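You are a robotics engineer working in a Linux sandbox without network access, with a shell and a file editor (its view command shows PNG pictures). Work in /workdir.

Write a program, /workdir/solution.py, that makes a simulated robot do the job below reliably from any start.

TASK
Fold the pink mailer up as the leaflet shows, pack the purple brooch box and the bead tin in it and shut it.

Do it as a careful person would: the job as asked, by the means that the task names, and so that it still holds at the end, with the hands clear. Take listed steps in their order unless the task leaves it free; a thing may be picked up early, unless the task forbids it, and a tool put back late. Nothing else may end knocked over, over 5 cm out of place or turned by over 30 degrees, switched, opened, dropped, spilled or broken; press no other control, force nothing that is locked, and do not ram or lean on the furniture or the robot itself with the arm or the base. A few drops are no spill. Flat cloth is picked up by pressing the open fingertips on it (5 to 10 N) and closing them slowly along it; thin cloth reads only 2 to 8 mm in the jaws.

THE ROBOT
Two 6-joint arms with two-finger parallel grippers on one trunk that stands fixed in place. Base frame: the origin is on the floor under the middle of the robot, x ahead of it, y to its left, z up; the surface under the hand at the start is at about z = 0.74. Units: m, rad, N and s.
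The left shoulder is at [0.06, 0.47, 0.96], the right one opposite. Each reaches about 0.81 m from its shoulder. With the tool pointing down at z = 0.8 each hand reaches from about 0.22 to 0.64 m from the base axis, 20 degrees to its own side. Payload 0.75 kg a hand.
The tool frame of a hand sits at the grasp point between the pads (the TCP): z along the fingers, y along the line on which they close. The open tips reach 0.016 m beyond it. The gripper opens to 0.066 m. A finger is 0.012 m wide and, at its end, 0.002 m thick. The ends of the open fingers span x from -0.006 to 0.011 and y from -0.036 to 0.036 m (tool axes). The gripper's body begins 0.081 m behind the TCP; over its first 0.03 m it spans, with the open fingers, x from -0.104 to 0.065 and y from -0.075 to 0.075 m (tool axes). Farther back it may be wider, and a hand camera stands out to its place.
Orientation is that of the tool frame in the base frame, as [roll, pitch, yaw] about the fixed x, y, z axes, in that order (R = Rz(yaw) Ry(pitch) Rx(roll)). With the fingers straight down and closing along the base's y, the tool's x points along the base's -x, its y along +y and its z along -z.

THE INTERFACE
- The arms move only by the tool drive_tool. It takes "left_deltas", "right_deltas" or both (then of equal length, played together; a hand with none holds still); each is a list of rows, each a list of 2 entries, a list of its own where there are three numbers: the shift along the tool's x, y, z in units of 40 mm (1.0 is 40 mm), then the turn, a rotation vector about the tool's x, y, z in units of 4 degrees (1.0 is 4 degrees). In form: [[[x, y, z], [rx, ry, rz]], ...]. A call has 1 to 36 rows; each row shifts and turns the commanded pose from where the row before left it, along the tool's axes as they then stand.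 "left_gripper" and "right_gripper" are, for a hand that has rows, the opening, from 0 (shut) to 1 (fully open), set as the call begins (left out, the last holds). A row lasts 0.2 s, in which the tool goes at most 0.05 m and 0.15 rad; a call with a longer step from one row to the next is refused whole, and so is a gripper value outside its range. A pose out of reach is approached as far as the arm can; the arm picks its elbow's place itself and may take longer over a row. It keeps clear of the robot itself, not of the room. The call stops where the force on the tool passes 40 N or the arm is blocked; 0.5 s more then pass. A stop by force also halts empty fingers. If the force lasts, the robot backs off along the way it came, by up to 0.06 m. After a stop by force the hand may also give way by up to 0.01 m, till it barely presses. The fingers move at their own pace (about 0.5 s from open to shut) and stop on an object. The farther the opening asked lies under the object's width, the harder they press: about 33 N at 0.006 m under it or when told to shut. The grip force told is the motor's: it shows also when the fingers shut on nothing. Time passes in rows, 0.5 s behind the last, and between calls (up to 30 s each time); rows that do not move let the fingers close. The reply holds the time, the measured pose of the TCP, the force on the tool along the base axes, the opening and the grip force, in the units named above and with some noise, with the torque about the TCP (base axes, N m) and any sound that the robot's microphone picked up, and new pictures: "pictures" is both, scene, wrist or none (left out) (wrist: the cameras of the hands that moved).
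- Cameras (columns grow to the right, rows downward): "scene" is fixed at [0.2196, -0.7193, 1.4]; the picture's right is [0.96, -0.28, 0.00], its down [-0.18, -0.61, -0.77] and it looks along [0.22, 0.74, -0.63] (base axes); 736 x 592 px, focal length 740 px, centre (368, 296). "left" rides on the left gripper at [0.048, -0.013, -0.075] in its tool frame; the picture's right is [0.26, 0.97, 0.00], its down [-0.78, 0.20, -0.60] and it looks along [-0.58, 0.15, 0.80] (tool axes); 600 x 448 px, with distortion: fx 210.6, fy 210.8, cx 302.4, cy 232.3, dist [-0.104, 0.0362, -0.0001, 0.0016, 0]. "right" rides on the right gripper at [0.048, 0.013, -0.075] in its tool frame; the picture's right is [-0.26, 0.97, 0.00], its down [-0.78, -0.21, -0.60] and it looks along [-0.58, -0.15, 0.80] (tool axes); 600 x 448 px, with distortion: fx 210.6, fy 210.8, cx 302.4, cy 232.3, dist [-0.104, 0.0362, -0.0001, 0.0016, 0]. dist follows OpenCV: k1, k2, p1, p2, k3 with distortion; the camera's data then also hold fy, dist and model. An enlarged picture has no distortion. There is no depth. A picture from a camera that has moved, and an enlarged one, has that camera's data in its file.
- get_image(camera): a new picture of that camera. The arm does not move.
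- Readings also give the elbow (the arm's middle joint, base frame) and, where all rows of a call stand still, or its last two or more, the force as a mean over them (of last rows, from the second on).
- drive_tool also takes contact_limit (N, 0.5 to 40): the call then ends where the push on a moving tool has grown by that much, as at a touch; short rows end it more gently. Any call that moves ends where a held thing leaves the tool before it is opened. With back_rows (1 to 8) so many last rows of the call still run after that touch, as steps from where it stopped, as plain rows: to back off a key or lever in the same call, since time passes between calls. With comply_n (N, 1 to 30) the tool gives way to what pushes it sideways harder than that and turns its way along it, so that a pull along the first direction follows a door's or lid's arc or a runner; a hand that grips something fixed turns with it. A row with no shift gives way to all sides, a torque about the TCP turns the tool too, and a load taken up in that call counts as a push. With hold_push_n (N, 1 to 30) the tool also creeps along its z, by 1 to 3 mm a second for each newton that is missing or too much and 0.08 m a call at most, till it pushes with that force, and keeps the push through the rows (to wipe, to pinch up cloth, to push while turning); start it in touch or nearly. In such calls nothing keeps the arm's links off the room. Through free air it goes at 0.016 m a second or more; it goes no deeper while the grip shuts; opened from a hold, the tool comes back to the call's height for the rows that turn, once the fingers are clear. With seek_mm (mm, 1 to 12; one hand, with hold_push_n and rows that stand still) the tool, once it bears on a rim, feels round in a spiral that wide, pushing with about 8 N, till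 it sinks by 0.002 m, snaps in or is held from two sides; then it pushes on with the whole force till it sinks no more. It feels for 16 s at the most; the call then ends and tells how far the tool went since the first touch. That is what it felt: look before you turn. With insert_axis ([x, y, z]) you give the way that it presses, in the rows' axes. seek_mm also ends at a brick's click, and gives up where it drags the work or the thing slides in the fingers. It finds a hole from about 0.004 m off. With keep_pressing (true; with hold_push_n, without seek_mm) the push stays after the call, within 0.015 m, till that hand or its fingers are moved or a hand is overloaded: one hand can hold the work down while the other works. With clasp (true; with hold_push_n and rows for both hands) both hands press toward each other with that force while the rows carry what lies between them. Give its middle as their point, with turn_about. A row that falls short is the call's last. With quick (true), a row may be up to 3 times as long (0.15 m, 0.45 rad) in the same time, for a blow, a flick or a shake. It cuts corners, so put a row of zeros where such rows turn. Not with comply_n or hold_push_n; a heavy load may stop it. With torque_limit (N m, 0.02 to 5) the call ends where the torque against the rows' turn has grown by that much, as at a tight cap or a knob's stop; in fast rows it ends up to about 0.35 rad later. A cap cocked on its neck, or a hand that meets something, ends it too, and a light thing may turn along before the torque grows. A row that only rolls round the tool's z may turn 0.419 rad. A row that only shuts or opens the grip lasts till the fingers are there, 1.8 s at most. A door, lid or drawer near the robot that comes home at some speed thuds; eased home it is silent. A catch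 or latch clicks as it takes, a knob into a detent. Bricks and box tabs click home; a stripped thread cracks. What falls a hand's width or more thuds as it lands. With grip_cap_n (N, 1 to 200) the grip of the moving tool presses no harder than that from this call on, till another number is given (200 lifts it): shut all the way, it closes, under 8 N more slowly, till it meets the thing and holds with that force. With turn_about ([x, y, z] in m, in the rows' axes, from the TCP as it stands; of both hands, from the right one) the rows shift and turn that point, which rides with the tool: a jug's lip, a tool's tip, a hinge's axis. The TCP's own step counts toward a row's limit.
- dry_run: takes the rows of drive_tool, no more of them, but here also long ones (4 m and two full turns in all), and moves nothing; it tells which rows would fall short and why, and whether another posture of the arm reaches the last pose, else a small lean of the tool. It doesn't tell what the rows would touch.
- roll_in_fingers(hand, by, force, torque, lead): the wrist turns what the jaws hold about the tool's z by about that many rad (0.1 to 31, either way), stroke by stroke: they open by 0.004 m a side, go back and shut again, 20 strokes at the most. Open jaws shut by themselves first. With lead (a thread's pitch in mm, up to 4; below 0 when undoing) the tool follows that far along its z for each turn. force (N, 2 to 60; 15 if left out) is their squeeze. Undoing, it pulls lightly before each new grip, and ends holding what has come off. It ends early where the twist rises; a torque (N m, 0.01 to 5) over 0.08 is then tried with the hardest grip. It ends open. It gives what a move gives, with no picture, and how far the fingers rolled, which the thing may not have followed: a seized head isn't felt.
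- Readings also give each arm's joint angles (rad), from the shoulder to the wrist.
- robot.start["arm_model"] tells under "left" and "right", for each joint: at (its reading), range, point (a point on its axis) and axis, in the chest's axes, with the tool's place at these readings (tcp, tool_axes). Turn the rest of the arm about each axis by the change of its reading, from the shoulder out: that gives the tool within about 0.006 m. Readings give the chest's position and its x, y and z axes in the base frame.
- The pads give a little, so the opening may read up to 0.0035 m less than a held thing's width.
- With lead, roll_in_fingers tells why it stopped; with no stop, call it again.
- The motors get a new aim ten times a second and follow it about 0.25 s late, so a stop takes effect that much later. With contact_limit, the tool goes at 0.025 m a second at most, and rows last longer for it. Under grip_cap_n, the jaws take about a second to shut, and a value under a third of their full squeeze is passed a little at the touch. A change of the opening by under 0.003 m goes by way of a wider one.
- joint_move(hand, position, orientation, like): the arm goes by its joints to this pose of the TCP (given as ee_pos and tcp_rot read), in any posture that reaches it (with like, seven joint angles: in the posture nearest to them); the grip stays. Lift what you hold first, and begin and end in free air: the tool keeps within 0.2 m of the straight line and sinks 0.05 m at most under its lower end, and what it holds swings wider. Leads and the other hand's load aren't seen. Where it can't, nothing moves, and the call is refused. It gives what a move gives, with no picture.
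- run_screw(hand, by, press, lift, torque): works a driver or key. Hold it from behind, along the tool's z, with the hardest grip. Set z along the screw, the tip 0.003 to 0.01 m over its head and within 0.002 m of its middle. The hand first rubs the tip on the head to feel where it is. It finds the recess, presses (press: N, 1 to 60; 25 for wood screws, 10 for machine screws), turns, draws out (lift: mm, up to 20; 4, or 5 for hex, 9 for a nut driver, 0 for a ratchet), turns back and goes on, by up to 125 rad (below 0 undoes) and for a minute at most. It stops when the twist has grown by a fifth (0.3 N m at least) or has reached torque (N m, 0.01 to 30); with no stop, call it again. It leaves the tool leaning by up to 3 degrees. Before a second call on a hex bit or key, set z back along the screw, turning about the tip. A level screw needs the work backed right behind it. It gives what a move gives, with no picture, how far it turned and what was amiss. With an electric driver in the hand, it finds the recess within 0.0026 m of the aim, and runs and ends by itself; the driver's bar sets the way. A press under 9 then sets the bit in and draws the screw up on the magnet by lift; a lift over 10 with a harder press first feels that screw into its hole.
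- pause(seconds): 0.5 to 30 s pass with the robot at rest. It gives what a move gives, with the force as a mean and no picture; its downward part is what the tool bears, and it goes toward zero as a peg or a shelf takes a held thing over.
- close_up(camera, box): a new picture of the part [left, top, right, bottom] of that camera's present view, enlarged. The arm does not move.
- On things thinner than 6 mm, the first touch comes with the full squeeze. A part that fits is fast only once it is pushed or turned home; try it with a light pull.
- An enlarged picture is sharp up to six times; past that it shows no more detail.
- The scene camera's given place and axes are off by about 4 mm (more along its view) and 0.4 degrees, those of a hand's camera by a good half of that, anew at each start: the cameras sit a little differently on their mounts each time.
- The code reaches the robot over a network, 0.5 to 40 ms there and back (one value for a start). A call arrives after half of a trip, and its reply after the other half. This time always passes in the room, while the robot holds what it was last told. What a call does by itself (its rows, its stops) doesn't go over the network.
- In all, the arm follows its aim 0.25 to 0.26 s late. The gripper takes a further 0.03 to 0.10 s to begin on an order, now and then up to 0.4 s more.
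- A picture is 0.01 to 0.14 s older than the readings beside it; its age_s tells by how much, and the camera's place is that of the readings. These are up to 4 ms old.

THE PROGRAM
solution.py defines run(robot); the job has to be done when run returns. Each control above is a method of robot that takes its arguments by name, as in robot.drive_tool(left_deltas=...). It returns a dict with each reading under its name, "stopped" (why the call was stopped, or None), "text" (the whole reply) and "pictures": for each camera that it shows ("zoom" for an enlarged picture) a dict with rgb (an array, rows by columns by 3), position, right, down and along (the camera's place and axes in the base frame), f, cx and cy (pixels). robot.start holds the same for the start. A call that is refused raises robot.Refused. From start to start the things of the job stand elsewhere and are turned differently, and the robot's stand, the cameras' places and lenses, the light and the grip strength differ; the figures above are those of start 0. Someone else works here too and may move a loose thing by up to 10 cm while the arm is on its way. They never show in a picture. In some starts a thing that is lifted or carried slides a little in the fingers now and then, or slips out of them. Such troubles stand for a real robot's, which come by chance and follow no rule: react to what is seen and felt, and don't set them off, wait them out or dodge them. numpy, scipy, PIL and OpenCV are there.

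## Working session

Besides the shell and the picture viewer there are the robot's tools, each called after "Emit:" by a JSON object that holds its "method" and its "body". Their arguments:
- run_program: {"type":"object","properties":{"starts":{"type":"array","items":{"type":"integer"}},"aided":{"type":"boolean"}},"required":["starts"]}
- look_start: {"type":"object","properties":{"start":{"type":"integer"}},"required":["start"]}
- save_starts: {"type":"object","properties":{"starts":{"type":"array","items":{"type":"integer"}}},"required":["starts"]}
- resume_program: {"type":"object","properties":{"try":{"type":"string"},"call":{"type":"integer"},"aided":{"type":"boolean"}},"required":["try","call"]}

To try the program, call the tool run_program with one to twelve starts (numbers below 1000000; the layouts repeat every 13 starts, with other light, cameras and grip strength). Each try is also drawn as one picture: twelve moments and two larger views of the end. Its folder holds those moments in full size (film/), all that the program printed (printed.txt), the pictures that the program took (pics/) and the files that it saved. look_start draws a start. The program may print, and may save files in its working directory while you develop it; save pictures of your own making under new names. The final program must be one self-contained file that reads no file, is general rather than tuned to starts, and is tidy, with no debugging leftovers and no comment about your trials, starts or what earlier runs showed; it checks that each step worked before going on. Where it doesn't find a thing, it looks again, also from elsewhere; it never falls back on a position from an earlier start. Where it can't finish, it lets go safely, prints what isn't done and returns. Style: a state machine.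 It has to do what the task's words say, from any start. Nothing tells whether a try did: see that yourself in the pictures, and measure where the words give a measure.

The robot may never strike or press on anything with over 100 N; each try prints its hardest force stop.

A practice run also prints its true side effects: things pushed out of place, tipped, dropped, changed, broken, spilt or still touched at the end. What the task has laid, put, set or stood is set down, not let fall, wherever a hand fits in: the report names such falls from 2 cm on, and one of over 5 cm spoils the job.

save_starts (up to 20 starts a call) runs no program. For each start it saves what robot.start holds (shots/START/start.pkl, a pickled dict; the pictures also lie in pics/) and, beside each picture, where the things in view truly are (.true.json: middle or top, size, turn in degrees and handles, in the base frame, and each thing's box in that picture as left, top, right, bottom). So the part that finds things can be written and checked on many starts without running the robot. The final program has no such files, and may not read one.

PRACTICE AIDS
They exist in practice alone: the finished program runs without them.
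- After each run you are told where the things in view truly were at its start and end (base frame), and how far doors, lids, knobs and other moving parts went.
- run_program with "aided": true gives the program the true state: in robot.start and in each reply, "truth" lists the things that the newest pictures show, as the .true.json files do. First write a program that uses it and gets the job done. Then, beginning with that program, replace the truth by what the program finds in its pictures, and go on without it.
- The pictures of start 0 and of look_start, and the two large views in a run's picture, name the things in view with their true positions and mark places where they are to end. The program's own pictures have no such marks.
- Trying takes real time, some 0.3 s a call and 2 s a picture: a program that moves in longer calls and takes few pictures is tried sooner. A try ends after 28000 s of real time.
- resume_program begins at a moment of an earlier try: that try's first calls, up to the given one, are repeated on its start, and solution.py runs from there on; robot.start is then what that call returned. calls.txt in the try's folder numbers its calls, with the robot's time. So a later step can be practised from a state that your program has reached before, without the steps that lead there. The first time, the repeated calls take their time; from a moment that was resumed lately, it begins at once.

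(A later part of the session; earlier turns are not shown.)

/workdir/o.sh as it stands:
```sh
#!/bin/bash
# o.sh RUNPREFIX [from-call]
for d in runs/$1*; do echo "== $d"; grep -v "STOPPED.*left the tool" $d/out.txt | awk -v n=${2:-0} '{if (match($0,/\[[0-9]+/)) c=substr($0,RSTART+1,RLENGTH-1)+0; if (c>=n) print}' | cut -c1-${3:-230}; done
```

Emit:
{"method": "run_program", "body": {"starts": [2,3,5,7,9,12], "aided": true}}

```text
start 2: the program ran to its end; ended at 613 s after 367 calls; force stops 2, the hardest at 40 N; side effects: none; picture: runs/072_start2/film.png
truly, at the start (base frame, m): pink mailer middle [0.326, -0.003, 0.741], turned -96.0 degrees; purple brooch box middle [0.48, 0.297, 0.749], turned 43.0 degrees; pink mailer inside top [0.33, -0.004, 0.743], turned -96.0 degrees; bead tin middle [0.533, -0.305, 0.748], turned 106.0 degrees; pink mailer right inner wall middle [0.306, -0.198, 0.741], turned to 0.0 degrees (shut 90.0, open 0.0); pink mailer right wall top middle [0.309, -0.165, 0.741], turned to 0.0 degrees (shut 90.0, open 0.0); pink mailer right back ear middle [0.403, -0.134, 0.741], turned to 0.0 degrees (shut 90.0, open 0.0); pink mailer right outer wall middle [0.312, -0.132, 0.741], turned to 0.0 degrees (shut 90.0, open 0.0); pink mailer right lid wing middle [0.497, -0.131, 0.741], turned to 0.0 degrees (shut 90.0, open 0.0); pink mailer left outer wall middle [0.339, 0.125, 0.741], turned to 0.0 degrees (shut 90.0, open 0.0); pink mailer right front ear middle [0.223, -0.116, 0.741], turned to -0.0 degrees (shut 90.0, open 0.0); pink mailer left wall top middle [0.342, 0.159, 0.741], turned to 0.0 degrees (shut 90.0, open 0.0); pink mailer left inner wall middle [0.346, 0.192, 0.741], turned to 0.0 degrees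 (shut 90.0, open 0.0); pink mailer left front ear middle [0.248, 0.128, 0.741], turned to -0.0 degrees (shut 90.0, open 0.0); pink mailer left back ear middle [0.428, 0.109, 0.741], turned to 0.0 degrees (shut 90.0, open 0.0); pink mailer back wall middle [0.417, -0.013, 0.741], turned to -0.0 degrees (shut 90.0, open 0.0)
truly, at the end (base frame, m): pink mailer middle [0.42, 0.001, 0.741], turned -92.0 degrees; purple brooch box middle [0.397, 0.397, 0.749], turned 1.0 degrees; pink mailer inside top [0.424, 0.001, 0.743], turned -92.0 degrees; bead tin middle [0.403, -0.395, 0.748], turned -180.0 degrees; pink mailer right front ear middle [0.378, -0.096, 0.774], turned to 81.7 degrees (shut 90.0, open 0.0); pink mailer left front ear middle [0.385, 0.098, 0.774], turned to 88.3 degrees (shut 90.0, open 0.0); pink mailer right lid wing middle [0.497, -0.111, 0.862], turned to -0.4 degrees (shut 90.0, open 0.0); pink mailer left lid wing middle [0.504, 0.108, 0.862], turned to 1.1 degrees (shut 90.0, open 0.0); pink mailer front wall middle [0.355, 0.004, 0.771], turned to 82.0 degrees (shut 90.0, open 0.0); pink mailer right back ear middle [0.456, -0.099, 0.775], turned to 81.0 degrees (shut 90.0, open 0.0); pink mailer right outer wall middle [0.416, -0.128, 0.742], turned to 0.2 degrees (shut 90.0, open 0.0); pink mailer right wall top middle [0.414, -0.161, 0.742], turned to -0.1 degrees (shut 90.0, open 0.0); pink mailer left back ear middle [0.463, 0.099, 0.774], turned to 80.7 degrees (shut 90.0, open 0.0); pink mailer left outer wall middle [0.425, 0.13, 0.742], turned to 0.1 degrees (shut 90.0, open 0.0); pink mailer left wall top middle [0.426, 0.164, 0.742], turned to 9.3 degrees (shut 90.0, open 0.0); pink mailer left inner wall middle [0.427, 0.197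, 0.748], turned to 0.1 degrees (shut 90.0, open 0.0)
truly, parts that move: pink mailer right inner wall turns from 90 (shut) to 0 (open) degrees: 0 at the start, 0 to 0.1 on the way, 0.1 at the end; pink mailer right wall top turns from 90 (shut) to 0 (open) degrees: 0 at the start, -0.1 to 0 on the way, -0.1 at the end; pink mailer right back ear turns from 90 (shut) to 0 (open) degrees: 0 at the start, -31.2 to 141.3 on the way, 81 at the end; pink mailer right outer wall turns from 90 (shut) to 0 (open) degrees: 0 at the start, -0.1 to 0.8 on the way, 0.2 at the end; pink mailer right lid wing turns from 90 (shut) to 0 (open) degrees: 0 at the start, -0.4 to 1.2 on the way, -0.4 at the end; pink mailer left outer wall turns from 90 (shut) to 0 (open) degrees: 0 at the start, 0 to 0.8 on the way, 0.1 at the end; pink mailer right front ear turns from 90 (shut) to 0 (open) degrees: -0 at the start, -27.9 to 142.1 on the way, 81.7 at the end; pink mailer left wall top turns from 90 (shut) to 0 (open) degrees: 0 at the start, -0.5 to 9.3 on the way, 9.3 at the end
Trying to move the things clear of the blank: the bead tin is not square between the jaws.
Trying to raise the side flaps: stopped in row 4 (left hand): the force on the tool passed its limit at 40 N (the readings are from after the stop); the commanded pose is now the measured one.
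Trying to raise the side flaps: stopped in row 5 (left hand): the force on the tool passed its limit at 40 N (the readings are from after the stop); the commanded pose is now the measured one.

start 3: the program ran to its end; ended at 965 s after 584 calls; force stops 5, the hardest at 51 N; side effects: none; picture: runs/072_start3/film.png
truly, at the start (base frame, m): pink mailer middle [0.298, 0.054, 0.741], turned -85.0 degrees; purple brooch box middle [0.242, 0.352, 0.749], turned -39.0 degrees; pink mailer inside top [0.302, 0.055, 0.743], turned -85.0 degrees; bead tin middle [0.284, -0.28, 0.748], turned 73.0 degrees; pink mailer left back ear middle [0.378, 0.184, 0.741], turned to 0.0 degrees (shut 90.0, open 0.0); pink mailer right outer wall middle [0.31, -0.074, 0.741], turned to 0.0 degrees (shut 90.0, open 0.0); pink mailer right wall top middle [0.313, -0.108, 0.741], turned to 0.0 degrees (shut 90.0, open 0.0); pink mailer left outer wall middle [0.287, 0.183, 0.741], turned to 0.0 degrees (shut 90.0, open 0.0); pink mailer right back ear middle [0.4, -0.06, 0.741], turned to 0.0 degrees (shut 90.0, open 0.0); pink mailer left wall top middle [0.284, 0.216, 0.741], turned to 0.0 degrees (shut 90.0, open 0.0); pink mailer right inner wall middle [0.316, -0.141, 0.741], turned to 0.0 degrees (shut 90.0, open 0.0); pink mailer left lid wing middle [0.471, 0.18, 0.741], turned to 0.0 degrees (shut 90.0, open 0.0); pink mailer left inner wall middle [0.281, 0.25, 0.741], turned to 0.0 degrees (shut 90.0, open 0.0); pink mailer back wall middle [0.39, 0.062, 0.741], turned to -0.0 degrees (shut 90.0, open 0.0); pink mailer right front ear middle [0.219, -0.076, 0.741], turned to -0.0 degrees (shut 90.0, open 0.0); pink mailer lid middle [0.48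, 0.071, 0.741], turned to -0.0 degrees (shut 90.0, open 0.0)
truly, at the end (base frame, m): pink mailer middle [0.419, -0.009, 0.741], turned -90.0 degrees; purple brooch box middle [0.39, 0.398, 0.749], turned 1.0 degrees; pink mailer inside top [0.423, -0.009, 0.743], turned -90.0 degrees; bead tin middle [0.399, -0.39, 0.748], turned 1.0 degrees; pink mailer left wall top middle [0.418, 0.086, 0.803], turned to 88.6 degrees (shut 90.0, open 0.0); pink mailer right front ear middle [0.382, -0.109, 0.773], turned to 80.3 degrees (shut 90.0, open 0.0); pink mailer left front ear middle [0.381, 0.086, 0.773], turned to 89.5 degrees (shut 90.0, open 0.0); pink mailer right lid wing middle [0.493, -0.118, 0.863], turned to -0.6 degrees (shut 90.0, open 0.0); pink mailer left lid wing middle [0.492, 0.101, 0.863], turned to -0.6 degrees (shut 90.0, open 0.0); pink mailer left outer wall middle [0.418, 0.09, 0.772], turned to 89.5 degrees (shut 90.0, open 0.0); pink mailer left inner wall middle [0.418, 0.083, 0.773], turned to 90.8 degrees (shut 90.0, open 0.0); pink mailer front wall middle [0.355, -0.009, 0.772], turned to 84.5 degrees (shut 90.0, open 0.0); pink mailer tuck flap middle [0.5, -0.008, 0.948], turned to 0.1 degrees (shut 90.0, open 0.0); pink mailer right back ear middle [0.457, -0.107, 0.773], turned to 82.2 degrees (shut 90.0, open 0.0); pink mailer right outer wall middle [0.42, -0.138, 0.742], turned to 0.2 degrees (shut 90.0, open 0.0); pink mailer right wall top middle [0.42, -0.172, 0.742], turned to 7.2 degrees (shut 90.0, open 0.0)
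truly, parts that move: pink mailer left back ear turns from 90 (shut) to 0 (open) degrees: 0 at the start, -28.4 to 143.4 on the way, 89.5 at the end; pink mailer right outer wall turns from 90 (shut) to 0 (open) degrees: 0 at the start, 0 to 12.4 on the way, 0.2 at the end; pink mailer right wall top turns from 90 (shut) to 0 (open) degrees: 0 at the start, -0.7 to 23.3 on the way, 7.2 at the end; pink mailer left outer wall turns from 90 (shut) to 0 (open) degrees: 0 at the start, 0 to 92.8 on the way, 89.5 at the end; pink mailer right back ear turns from 90 (shut) to 0 (open) degrees: 0 at the start, -28.4 to 144.2 on the way, 82.2 at the end; pink mailer left wall top turns from 90 (shut) to 0 (open) degrees: 0 at the start, -0.1 to 89.8 on the way, 88.6 at the end; pink mailer right inner wall turns from 90 (shut) to 0 (open) degrees: 0 at the start, -1 to 14.8 on the way, -0.1 at the end; pink mailer left lid wing turns from 90 (shut) to 0 (open) degrees: 0 at the start, -11.3 to 34.6 on the way, -0.6 at the end
Trying to roll the side walls over the ears: stopped in row 4 (left hand): the force on the tool passed its limit at 51 N (the readings are from after the stop); the commanded pose is now the measured one.
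Trying to roll the side walls over the ears: stopped in row 4 (left hand): the force on the tool passed its limit at 50 N (the readings are from after the stop); the commanded pose is now the measured one.
Trying to raise the side flaps: stopped in row 4 (right hand): the force on the tool passed its limit at 40 N (the readings are from after the stop); the commanded pose is now the measured one.
Trying to raise the side flaps: stopped in row 4 (right hand): the force on the tool passed its limit at 40 N (the readings are from after the stop); the commanded pose is now the measured one.
Trying to raise the side flaps: stopped in row 5 (right hand): the force on the tool passed its limit at 40 N (the readings are from after the stop); the commanded pose is now the measured one.

start 5: the program ran to its end; ended at 714 s after 431 calls; force stops 3, the hardest at 40 N; side effects: none; picture: runs/072_start5/film.png
truly, at the start (base frame, m): pink mailer middle [0.307, 0.044, 0.741], turned -128.0 degrees; purple brooch box middle [0.346, 0.316, 0.749], turned -139.0 degrees; pink mailer inside top [0.31, 0.042, 0.743], turned -128.0 degrees; bead tin middle [0.498, -0.255, 0.748], turned 172.0 degrees; pink mailer left front ear middle [0.31, 0.196, 0.741], turned to -0.0 degrees (shut 90.0, open 0.0); pink mailer left wall top middle [0.407, 0.173, 0.741], turned to 0.0 degrees (shut 90.0, open 0.0); pink mailer left inner wall middle [0.427, 0.199, 0.741], turned to 0.0 degrees (shut 90.0, open 0.0); pink mailer left outer wall middle [0.386, 0.146, 0.741], turned to 0.0 degrees (shut 90.0, open 0.0); pink mailer right back ear middle [0.304, -0.108, 0.741], turned to 0.0 degrees (shut 90.0, open 0.0); pink mailer right lid wing middle [0.385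, -0.155, 0.741], turned to 0.0 degrees (shut 90.0, open 0.0); pink mailer back wall middle [0.38, -0.012, 0.741], turned to -0.0 degrees (shut 90.0, open 0.0); pink mailer lid middle [0.451, -0.067, 0.741], turned to -0.0 degrees (shut 90.0, open 0.0); pink mailer right outer wall middle [0.228, -0.058, 0.741], turned to 0.0 degrees (shut 90.0, open 0.0); pink mailer right wall top middle [0.207, -0.085, 0.741], turned to 0.0 degrees (shut 90.0, open 0.0); pink mailer left back ear middle [0.454, 0.086, 0.741], turned to 0.0 degrees (shut 90.0, open 0.0); pink mailer front wall middle [0.234, 0.1, 0.741], turned to 0.0 degrees (shut 90.0, open 0.0)
truly, at the end (base frame, m): pink mailer middle [0.421, -0.002, 0.741], turned -93.0 degrees; purple brooch box middle [0.401, 0.399, 0.749], turned 0.0 degrees; pink mailer inside top [0.425, -0.003, 0.743], turned -93.0 degrees; bead tin middle [0.399, -0.391, 0.748], turned -1.0 degrees; pink mailer left wall top middle [0.426, 0.093, 0.803], turned to 79.0 degrees (shut 90.0, open 0.0); pink mailer right front ear middle [0.379, -0.1, 0.773], turned to 80.3 degrees (shut 90.0, open 0.0); pink mailer left front ear middle [0.388, 0.094, 0.773], turned to 89.5 degrees (shut 90.0, open 0.0); pink mailer right lid wing middle [0.49, -0.116, 0.863], turned to 0.5 degrees (shut 90.0, open 0.0); pink mailer left lid wing middle [0.501, 0.103, 0.863], turned to 0.5 degrees (shut 90.0, open 0.0); pink mailer left outer wall middle [0.426, 0.096, 0.772], turned to 89.6 degrees (shut 90.0, open 0.0); pink mailer left inner wall middle [0.426, 0.089, 0.774], turned to 100.2 degrees (shut 90.0, open 0.0); pink mailer front wall middle [0.357, 0.001, 0.772], turned to 83.9 degrees (shut 90.0, open 0.0); pink mailer tuck flap middle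 [0.504, -0.007, 0.948], turned to 0.1 degrees (shut 90.0, open 0.0); pink mailer right back ear middle [0.454, -0.102, 0.773], turned to 83.0 degrees (shut 90.0, open 0.0); pink mailer left back ear middle [0.463, 0.091, 0.773], turned to 89.5 degrees (shut 90.0, open 0.0); pink mailer right outer wall middle [0.415, -0.131, 0.742], turned to 0.4 degrees (shut 90.0, open 0.0)
truly, parts that move: pink mailer left front ear turns from 90 (shut) to 0 (open) degrees: -0 at the start, -30.1 to 139.3 on the way, 89.5 at the end; pink mailer left wall top turns from 90 (shut) to 0 (open) degrees: 0 at the start, -0.2 to 80.4 on the way, 79 at the end; pink mailer left inner wall turns from 90 (shut) to 0 (open) degrees: 0 at the start, 0 to 112.2 on the way, 100.2 at the end; pink mailer left outer wall turns from 90 (shut) to 0 (open) degrees: 0 at the start, 0 to 92.5 on the way, 89.6 at the end; pink mailer right back ear turns from 90 (shut) to 0 (open) degrees: 0 at the start, -39.5 to 144.9 on the way, 83 at the end; pink mailer right lid wing turns from 90 (shut) to 0 (open) degrees: 0 at the start, 0 to 0.6 on the way, 0.5 at the end; pink mailer back wall turns from 90 (shut) to 0 (open) degrees: -0 at the start, -0.1 to 151.2 on the way, 83.9 at the end; pink mailer lid turns from 90 (shut) to 0 (open) degrees: -0 at the start, -12.1 to 5.4 on the way, -0 at the end
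Trying to raise the side flaps: stopped in row 4 (right hand): the force on the tool passed its limit at 40 N (the readings are from after the stop); the commanded pose is now the measured one.
Trying to raise the side flaps: stopped in row 4 (right hand): the force on the tool passed its limit at 40 N (the readings are from after the stop); the commanded pose is now the measured one.
Trying to raise the side flaps: stopped in row 4 (right hand): the force on the tool passed its limit at 40 N (the readings are from after the stop); the commanded pose is now the measured one.

start 7: the program ran to its end; ended at 800 s after 477 calls; force stops 2, the hardest at 53 N; side effects: none; picture: runs/072_start7/film.png
truly, at the start (base frame, m): pink mailer middle [0.296, 0.024, 0.741], turned -61.0 degrees; purple brooch box middle [0.365, 0.389, 0.749], turned 16.0 degrees; pink mailer inside top [0.299, 0.026, 0.743], turned -61.0 degrees; bead tin middle [0.531, -0.259, 0.748], turned 104.0 degrees; pink mailer left back ear middle [0.316, 0.175, 0.741], turned to 0.0 degrees (shut 90.0, open 0.0); pink mailer left outer wall middle [0.233, 0.137, 0.741], turned to 0.0 degrees (shut 90.0, open 0.0); pink mailer back wall middle [0.376, 0.069, 0.741], turned to -0.0 degrees (shut 90.0, open 0.0); pink mailer left lid wing middle [0.403, 0.209, 0.741], turned to 0.0 degrees (shut 90.0, open 0.0); pink mailer left wall top middle [0.217, 0.166, 0.741], turned to 0.0 degrees (shut 90.0, open 0.0); pink mailer left inner wall middle [0.2, 0.195, 0.741], turned to 0.0 degrees (shut 90.0, open 0.0); pink mailer lid middle [0.455, 0.113, 0.741], turned to -0.0 degrees (shut 90.0, open 0.0); pink mailer left front ear middle [0.157, 0.087, 0.741], turned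 to -0.0 degrees (shut 90.0, open 0.0); pink mailer front wall middle [0.216, -0.021, 0.741], turned to 0.0 degrees (shut 90.0, open 0.0); pink mailer tuck flap middle [0.531, 0.155, 0.741], turned to -0.0 degrees (shut 90.0, open 0.0); pink mailer right back ear middle [0.435, -0.039, 0.741], turned to 0.0 degrees (shut 90.0, open 0.0); pink mailer right lid wing middle [0.51, 0.017, 0.741], turned to 0.0 degrees (shut 90.0, open 0.0)
truly, at the end (base frame, m): pink mailer middle [0.424, 0.003, 0.741], turned -92.0 degrees; purple brooch box middle [0.365, 0.389, 0.749], turned 16.0 degrees; pink mailer inside top [0.428, 0.002, 0.743], turned -92.0 degrees; bead tin middle [0.398, -0.395, 0.748], turned -179.0 degrees; pink mailer left inner wall middle [0.428, 0.11, 0.804], turned to 58.7 degrees (shut 90.0, open 0.0); pink mailer right front ear middle [0.382, -0.097, 0.774], turned to 77.8 degrees (shut 90.0, open 0.0); pink mailer left front ear middle [0.39, 0.101, 0.774], turned to 85.0 degrees (shut 90.0, open 0.0); pink mailer left wall top middle [0.429, 0.14, 0.791], turned to 52.7 degrees (shut 90.0, open 0.0); pink mailer right lid wing middle [0.499, -0.11, 0.862], turned to 0.1 degrees (shut 90.0, open 0.0); pink mailer left lid wing middle [0.508, 0.109, 0.862], turned to -0.7 degrees (shut 90.0, open 0.0); pink mailer left outer wall middle [0.428, 0.121, 0.765], turned to 49.7 degrees (shut 90.0, open 0.0); pink mailer front wall middle [0.359, 0.005, 0.772], turned to 83.4 degrees (shut 90.0, open 0.0); pink mailer right back ear middle [0.459, -0.098, 0.774], turned to 81.2 degrees (shut 90.0, open 0.0); pink mailer right wall top middle [0.418, -0.16, 0.742], turned to -0.1 degrees (shut 90.0, open 0.0); pink mailer right outer wall middle [0.419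, -0.126, 0.742], turned to 0.0 degrees (shut 90.0, open 0.0); pink mailer left back ear middle [0.466, 0.1, 0.774], turned to 82.7 degrees (shut 90.0, open 0.0)
truly, parts that move: pink mailer left back ear turns from 90 (shut) to 0 (open) degrees: 0 at the start, -43.6 to 144.1 on the way, 82.7 at the end; pink mailer left outer wall turns from 90 (shut) to 0 (open) degrees: 0 at the start, 0 to 91.8 on the way, 49.7 at the end; pink mailer back wall turns from 90 (shut) to 0 (open) degrees: -0 at the start, -0 to 152.2 on the way, 81.5 at the end; pink mailer left lid wing turns from 90 (shut) to 0 (open) degrees: 0 at the start, -12 to 62.9 on the way, -0.7 at the end; pink mailer left wall top turns from 90 (shut) to 0 (open) degrees: 0 at the start, -0.1 to 90.5 on the way, 52.7 at the end; pink mailer left inner wall turns from 90 (shut) to 0 (open) degrees: 0 at the start, -0.1 to 102.6 on the way, 58.7 at the end; pink mailer lid turns from 90 (shut) to 0 (open) degrees: -0 at the start, -12.5 to 6.6 on the way, -0.1 at the end; pink mailer left front ear turns from 90 (shut) to 0 (open) degrees: -0 at the start, -40.5 to 147.4 on the way, 85 at the end
Trying to raise the back wall: the wing is not between the jaws.
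Trying to roll the side walls over the ears: stopped in row 4 (left hand): the force on the tool passed its limit at 53 N (the readings are from after the stop); the commanded pose is now the measured one.
Trying to roll the side walls over the ears: stopped in row 4 (left hand): the force on the tool passed its limit at 48 N (the readings are from after the stop); the commanded pose is now the measured one.

start 9: the program ran to its end; ended at 836 s after 500 calls; force stops 0; side effects: none; picture: runs/072_start9/film.png
truly, at the start (base frame, m): pink mailer middle [0.282, 0.103, 0.741], turned -107.0 degrees; purple brooch box middle [0.467, 0.385, 0.749], turned 41.0 degrees; pink mailer inside top [0.286, 0.102, 0.743], turned -107.0 degrees; bead tin middle [0.43, -0.248, 0.748], turned -142.0 degrees; pink mailer left wall top middle [0.33, 0.258, 0.741], turned to 0.0 degrees (shut 90.0, open 0.0); pink mailer left inner wall middle [0.34, 0.29, 0.741], turned to 0.0 degrees (shut 90.0, open 0.0); pink mailer left outer wall middle [0.32, 0.226, 0.741], turned to 0.0 degrees (shut 90.0, open 0.0); pink mailer left back ear middle [0.405, 0.192, 0.741], turned to 0.0 degrees (shut 90.0, open 0.0); pink mailer left front ear middle [0.232, 0.247, 0.741], turned to -0.0 degrees (shut 90.0, open 0.0); pink mailer left lid wing middle [0.49, 0.152, 0.741], turned to 0.0 degrees (shut 90.0, open 0.0); pink mailer back wall middle [0.37, 0.075, 0.741], turned to -0.0 degrees (shut 90.0, open 0.0); pink mailer right back ear middle [0.332, -0.041, 0.741], turned to 0.0 degrees (shut 90.0, open 0.0); pink mailer right outer wall middle [0.243, -0.02, 0.741], turned to 0.0 degrees (shut 90.0, open 0.0); pink mailer right wall top middle [0.233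, -0.053, 0.741], turned to 0.0 degrees (shut 90.0, open 0.0); pink mailer right inner wall middle [0.223, -0.085, 0.741], turned to 0.0 degrees (shut 90.0, open 0.0); pink mailer lid middle [0.456, 0.048, 0.741], turned to -0.0 degrees (shut 90.0, open 0.0)
truly, at the end (base frame, m): pink mailer middle [0.416, 0.0, 0.741], turned -90.0 degrees; purple brooch box middle [0.467, 0.385, 0.749], turned 41.0 degrees; pink mailer inside top [0.42, 0.0, 0.743], turned -90.0 degrees; bead tin middle [0.396, -0.395, 0.748], turned -180.0 degrees; pink mailer left inner wall middle [0.416, 0.107, 0.805], turned to 59.2 degrees (shut 90.0, open 0.0); pink mailer left wall top middle [0.415, 0.136, 0.792], turned to 51.8 degrees (shut 90.0, open 0.0); pink mailer right front ear middle [0.379, -0.1, 0.774], turned to 80.2 degrees (shut 90.0, open 0.0); pink mailer left front ear middle [0.378, 0.098, 0.774], turned to 81.6 degrees (shut 90.0, open 0.0); pink mailer right lid wing middle [0.495, -0.11, 0.863], turned to -0.2 degrees (shut 90.0, open 0.0); pink mailer left lid wing middle [0.493, 0.11, 0.862], turned to -0.1 degrees (shut 90.0, open 0.0); pink mailer left outer wall middle [0.415, 0.118, 0.765], turned to 49.8 degrees (shut 90.0, open 0.0); pink mailer front wall middle [0.351, -0.001, 0.772], turned to 83.3 degrees (shut 90.0, open 0.0); pink mailer right back ear middle [0.455, -0.098, 0.774], turned to 83.1 degrees (shut 90.0, open 0.0); pink mailer left back ear middle [0.454, 0.098, 0.774], turned to 82.5 degrees (shut 90.0, open 0.0); pink mailer right outer wall middle [0.417, -0.129, 0.742], turned to 0.0 degrees (shut 90.0, open 0.0); pink mailer right wall top middle [0.418, -0.163, 0.742], turned to -0.1 degrees (shut 90.0, open 0.0)
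truly, parts that move: pink mailer left wall top turns from 90 (shut) to 0 (open) degrees: 0 at the start, -0.8 to 88.7 on the way, 51.8 at the end; pink mailer left inner wall turns from 90 (shut) to 0 (open) degrees: 0 at the start, -0.6 to 103 on the way, 59.2 at the end; pink mailer left outer wall turns from 90 (shut) to 0 (open) degrees: 0 at the start, 0 to 91.3 on the way, 49.8 at the end; pink mailer left back ear turns from 90 (shut) to 0 (open) degrees: 0 at the start, -40 to 143.5 on the way, 82.5 at the end; pink mailer left front ear turns from 90 (shut) to 0 (open) degrees: -0 at the start, -41.5 to 141.7 on the way, 81.6 at the end; pink mailer left lid wing turns from 90 (shut) to 0 (open) degrees: 0 at the start, -11.9 to 34.6 on the way, -0.1 at the end; pink mailer back wall turns from 90 (shut) to 0 (open) degrees: -0 at the start, -0.1 to 151.3 on the way, 82.4 at the end; pink mailer right back ear turns from 90 (shut) to 0 (open) degrees: 0 at the start, -40 to 145.8 on the way, 83.1 at the end

start 12: the program ran to its end; ended at 556 s after 333 calls; force stops 3, the hardest at 40 N; side effects: none; picture: runs/072_start12/film.png
truly, at the start (base frame, m): pink mailer middle [0.317, 0.098, 0.741], turned -75.0 degrees; purple brooch box middle [0.361, 0.31, 0.749], turned 14.0 degrees; pink mailer inside top [0.321, 0.099, 0.743], turned -75.0 degrees; bead tin middle [0.461, -0.243, 0.748], turned -111.0 degrees; pink mailer left back ear middle [0.373, 0.24, 0.741], turned to 0.0 degrees (shut 90.0, open 0.0); pink mailer left outer wall middle [0.284, 0.223, 0.741], turned to 0.0 degrees (shut 90.0, open 0.0); pink mailer back wall middle [0.406, 0.122, 0.741], turned to -0.0 degrees (shut 90.0, open 0.0); pink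 mailer left wall top middle [0.275, 0.255, 0.741], turned to 0.0 degrees (shut 90.0, open 0.0); pink mailer left lid wing middle [0.466, 0.252, 0.741], turned to 0.0 degrees (shut 90.0, open 0.0); pink mailer left inner wall middle [0.266, 0.287, 0.741], turned to 0.0 degrees (shut 90.0, open 0.0); pink mailer right front ear middle [0.262, -0.044, 0.741], turned to -0.0 degrees (shut 90.0, open 0.0); pink mailer lid middle [0.494, 0.146, 0.741], turned to -0.0 degrees (shut 90.0, open 0.0); pink mailer left front ear middle [0.198, 0.192, 0.741], turned to -0.0 degrees (shut 90.0, open 0.0); pink mailer right outer wall middle [0.351, -0.027, 0.741], turned to 0.0 degrees (shut 90.0, open 0.0); pink mailer right wall top middle [0.36, -0.059, 0.741], turned to 0.0 degrees (shut 90.0, open 0.0); pink mailer right inner wall middle [0.369, -0.091, 0.741], turned to 0.0 degrees (shut 90.0, open 0.0)
truly, at the end (base frame, m): pink mailer middle [0.41, -0.001, 0.741], turned -95.0 degrees; purple brooch box middle [0.394, 0.394, 0.749], turned 0.0 degrees; pink mailer inside top [0.414, -0.002, 0.743], turned -95.0 degrees; bead tin middle [0.391, -0.395, 0.748], turned 1.0 degrees; pink mailer left front ear middle [0.382, 0.101, 0.773], turned to 81.3 degrees (shut 90.0, open 0.0); pink mailer right front ear middle [0.365, -0.097, 0.773], turned to 80.8 degrees (shut 90.0, open 0.0); pink mailer left lid wing middle [0.497, 0.101, 0.862], turned to 0.6 degrees (shut 90.0, open 0.0); pink mailer right lid wing middle [0.479, -0.117, 0.862], turned to -0.1 degrees (shut 90.0, open 0.0); pink mailer front wall middle [0.347, 0.004, 0.772], turned to 85.7 degrees (shut 90.0, open 0.0); pink mailer left back ear middle [0.457, 0.095, 0.774], turned to 80.4 degrees (shut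 90.0, open 0.0); pink mailer right back ear middle [0.44, -0.103, 0.774], turned to 82.2 degrees (shut 90.0, open 0.0); pink mailer left outer wall middle [0.421, 0.127, 0.742], turned to 0.4 degrees (shut 90.0, open 0.0); pink mailer left wall top middle [0.424, 0.161, 0.742], turned to -0.4 degrees (shut 90.0, open 0.0); pink mailer right outer wall middle [0.399, -0.13, 0.742], turned to 0.0 degrees (shut 90.0, open 0.0); pink mailer right wall top middle [0.396, -0.164, 0.742], turned to -0.0 degrees (shut 90.0, open 0.0); pink mailer tuck flap middle [0.5, -0.009, 0.947], turned to 0.2 degrees (shut 90.0, open 0.0)
truly, parts that move: pink mailer left back ear turns from 90 (shut) to 0 (open) degrees: 0 at the start, -44.2 to 140.3 on the way, 80.4 at the end; pink mailer left outer wall turns from 90 (shut) to 0 (open) degrees: 0 at the start, 0 to 0.9 on the way, 0.4 at the end; pink mailer back wall turns from 90 (shut) to 0 (open) degrees: -0 at the start, -0.1 to 152.5 on the way, 82.3 at the end; pink mailer left wall top turns from 90 (shut) to 0 (open) degrees: 0 at the start, -0.4 to 0.2 on the way, -0.4 at the end; pink mailer left lid wing turns from 90 (shut) to 0 (open) degrees: 0 at the start, -12.9 to 34.1 on the way, 0.6 at the end; pink mailer left inner wall turns from 90 (shut) to 0 (open) degrees: 0 at the start, -0.4 to 0.2 on the way, -0.4 at the end; pink mailer right front ear turns from 90 (shut) to 0 (open) degrees: -0 at the start, -51.4 to 140.5 on the way, 80.8 at the end; pink mailer lid turns from 90 (shut) to 0 (open) degrees: -0 at the start, -12.5 to 6.3 on the way, -0.2 at the end
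Trying to raise the side flaps: stopped in row 5 (left hand): the force on the tool passed its limit at 40 N (the readings are from after the stop); the commanded pose is now the measured one.
Trying to raise the side flaps: stopped in row 5 (right hand): the force on the tool passed its limit at 40 N (the readings are from after the stop); the commanded pose is now the measured one.
Trying to raise the side flaps: stopped in row 4 (left hand): the force on the tool passed its limit at 40 N (the readings are from after the stop); the commanded pose is now the measured one.
```

```bash
cd /workdir; for s in 2 12 5; do ./o.sh 072_start$s 0 200 | sed -n '/FLAP/,$p' | grep -v "^!!"; done
```

```text
[275 474s] FLAP -1 @11:47
 [286 495s] pried dM[1 -0 0] rwt=-0 |l [-203 -4 47] e[1.1 -0.1 1.4] w66 |r [24 -7 3] e[-0.2 -0.9 -0.4] w0
[291] STOPPED stopped in row 4 (left hand): the force on the tool passed its limit at 40 N (the readings
 [306 518s] look [420 3 -91] q90 err[0.4 -0.7 0.2] riw=5(0!)
[306 518s] FLAP -1 @12:54
 [317 540s] pried dM[0 -1 0] rwt=-0 |l [-204 -3 46] e[0.7 1 0.2] w66 |r [24 -7 3] e[0.3 -0.5 -0.4] w0
[322] STOPPED stopped in row 5 (left hand): the force on the tool passed its limit at 40 N (the readings
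 [337 563s] look [419 2 -91] q90 err[0.4 0.1 0.2] riw=6(0!)
[337 563s] FLAP -1 @13:59
 [348 586s] pried dM[0 -1 0] rwt=-0 |l [-204 -4 45] e[0.3 -0 -0.6] w66 |r [24 -7 3] e[0.3 -0.6 -0.5] w0
 [353 592s] under dM[2 0 -1] rwt=-0 |l [-203 4 26] e[-17.6 7.9 -0.6] w66 |r [26 -6 2] e[1.9 -0.1 -0.8] w0
 [355 596s] up dM[3 0 -1] rwt=-0 |l [-80 -7 133] e[1.9 -2.8 -1.3] w66 |r [27 -6 2] e[2.8 0.1 -0.7] w0
 [367 612s] look [420 -1 -92] q88 err[0.5 -0.4 0.2] lwt=7
[367 612s] FLAP -1 @15:16
halted
[240 421s] FLAP -1 @10:38
 [251 443s] pried dM[1 -0 -0] rfe=81 |l [-203 -4 46] e[1.1 -0.4 -0.3] w66 |r [25 -6 2] e[0.6 -0 -0.2] w0
[256] STOPPED stopped in row 5 (left hand): the force on the tool passed its limit at 40 N (the readings
 [271 466s] look [419 3 -95] q91 err[0.5 0.6 -0 ] rfe=73(81!)
[271 466s] FLAP -1 @11:45
 [282 488s] pried dM[0 1 -0] rfe=81 |l [-203 -2 47] e[1.2 1.9 0.6] w66 |r [25 -5 2] e[1.2 0.6 -0.2] w0
[287] STOPPED stopped in row 5 (right hand): the force on the tool passed its limit at 40 N (the reading
 [302 510s] look [417 -1 -95] q93 err[-0.4 0.3 -0 ] rfe=69(81!)
[302 510s] FLAP -1 @12:51
 [313 533s] pried dM[-2 1 -0] liw=-0 rfe=81 |l [-204 -3 47] e[0.5 0.6 0.7] w66 |r [24 -6 2] e[-0.2 -0.3 -0.3] w0
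[318] STOPPED stopped in row 4 (left hand): the force on the tool passed its limit at 40 N (the readings
 [333 555s] look [417 0 -95] q92 err[-0.1 0.3 0 ] rfe=75(81!)
[333 555s] FLAP -1 @13:58
halted
[240 428s] FLAP -1 @10:55
 [251 450s] pried dM[1 0 1] liw=-0 lwt=-0 rfe=81 |l [-205 -4 46] e[-1 -0.2 -0.6] w66 |r [23 -6 3] e[-0.9 -0.1 -0.5] w0
 [256 456s] under dM[2 -1 0] liw=0 lwt=-0 rfe=81 |l [-199 -2 27] e[-14.4 2.4 0 ] w66 |r [24 -6 3] e[0.2 0.1 -0.5] w0
 [258 460s] up dM[2 0 0] rfe=81 |l [-80 -8 135] e[1.7 -3.8 0 ] w66 |r [24 -6 3] e[0.4 0.2 -0.4] w0
 [270 476s] look [421 -1 -96] q94 err[-1 -0.1 0.2] lwt=9
[270 476s] FLAP -1 @12:12
 [281 498s] pried dM[-0 -0 0] lwt=14 |l [-206 -5 45] e[-1.7 -1.4 -2.2] w66 |r [23 -6 3] e[-0.6 -0 -0.6] w0
 [286 504s] under dM[1 -1 0] lwt=14 |l [-182 -9 27] e[3.6 -4.9 0.4] w66 |r [24 -6 3] e[-0.4 -0.5 -0.4] w0
 [288 509s] up dM[1 -1 0] lbe=85 lfe=85 liw=10 low=69 lwt=28 |l [-83 -6 134] e[-0.8 -2.5 -0.8] w66 |r [24 -6 3] e[-0.3 -0.5 -0.4] w0
 [300 525s] look [419 -3 -96] q92 err[-1.5 0.8 0.1] low=36 rfe=75(80!)
[300 525s] SIDE_WALL -1 @13:31
 [308 547s] over dM[1 -0 0] lbe=97 lfe=97 liw=26 low=91 lwt=70 rfe=80 |l [-85 -6 54] e[1.6 -1 1 ] w33 |r [24 -7 3] e[-0.4 -1 -0.6] w0
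 [312 552s] 135 dM[1 -0 0] lbe=95 lfe=95 liw=66 low=91 lwt=71 rfe=80 |l [-85 -8 49] e[1.9 -3 -3.4] w33 |r [-59 -5 36] e[-1.1 0.1 0.6] w0
 [315 556s] 180 dM[-2 6 2] lbe=90 lfe=90 liw=108 low=90 lwt=69 rfe=80 |l [-91 -7 59] e[0.6 -2.1 -0.9] w33 |r [-86 1 9] e[2.4 6.4 -0.7] w0
 [318 558s] pinned dM[-1 6 3] lbe=90 lfe=90 liw=112 low=90 lwt=68 rfe=80 |l [-90 -10 58] e[2 -5 -2.5] w33 |r [-87 -1 3] e[0.6 3.6 0.6] w0
 [326]>> heard: click, click
 [326 568s] waited dM[-0 6 3] bw=84 lbe=90 lfe=90 liw=100 low=90 lwt=80 rfe=80 |l [-85 -7 64] e[2.4 -1.9 -1.2] w0 |r [-87 -1 3] e[1.3 3.9 0.2] w0
 [338 582s] look [423 -6 -93] q95 err[-1.6 0.2 0.3] lbe=91 lfe=90 low=89 lwt=83 liw=98
[338 582s] FLAP 1 @15:08
 [349 604s] pried dM[-2 0 0] lwt=79 riw=-0 |l [-25 -9 2] e[-0.8 -3.2 -0.7] w0 |r [202 -2 47] e[-2.1 2.3 0.6] w66
[354] STOPPED stopped in row 4 (right hand): the force on the tool passed its limit at 40 N (the reading
 [369 626s] look [422 -6 -93] q96 err[-0.9 0.7 0.3]
[369 626s] FLAP 1 @16:18
 [380 648s] pried dM[-2 -0 0] lwt=79 rwt=0 |l [-26 -7 2] e[-1.9 -0.6 -0.5] w0 |r [204 -4 46] e[-0.6 0.1 -0.5] w66
[385] STOPPED stopped in row 4 (right hand): the force on the tool passed its limit at 40 N (the reading
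 [400 670s] look [422 -5 -93] q96 err[-1.4 0.2 0.2]
[400 670s] FLAP 1 @17:22
 [411 692s] pried dM[-0 0 0] lwt=79 riw=-0 rwt=-0 |l [-25 -6 2] e[-1 -0.2 -0.5] w0 |r [205 -3 46] e[0.5 1.4 -0.2] w66
[416] STOPPED stopped in row 4 (right hand): the force on the tool passed its limit at 40 N (the reading
 [431 714s] look [422 -6 -93] q94 err[-1.7 0.1 0.2]
[431 714s] FLAP 1 @18:30
halted
```

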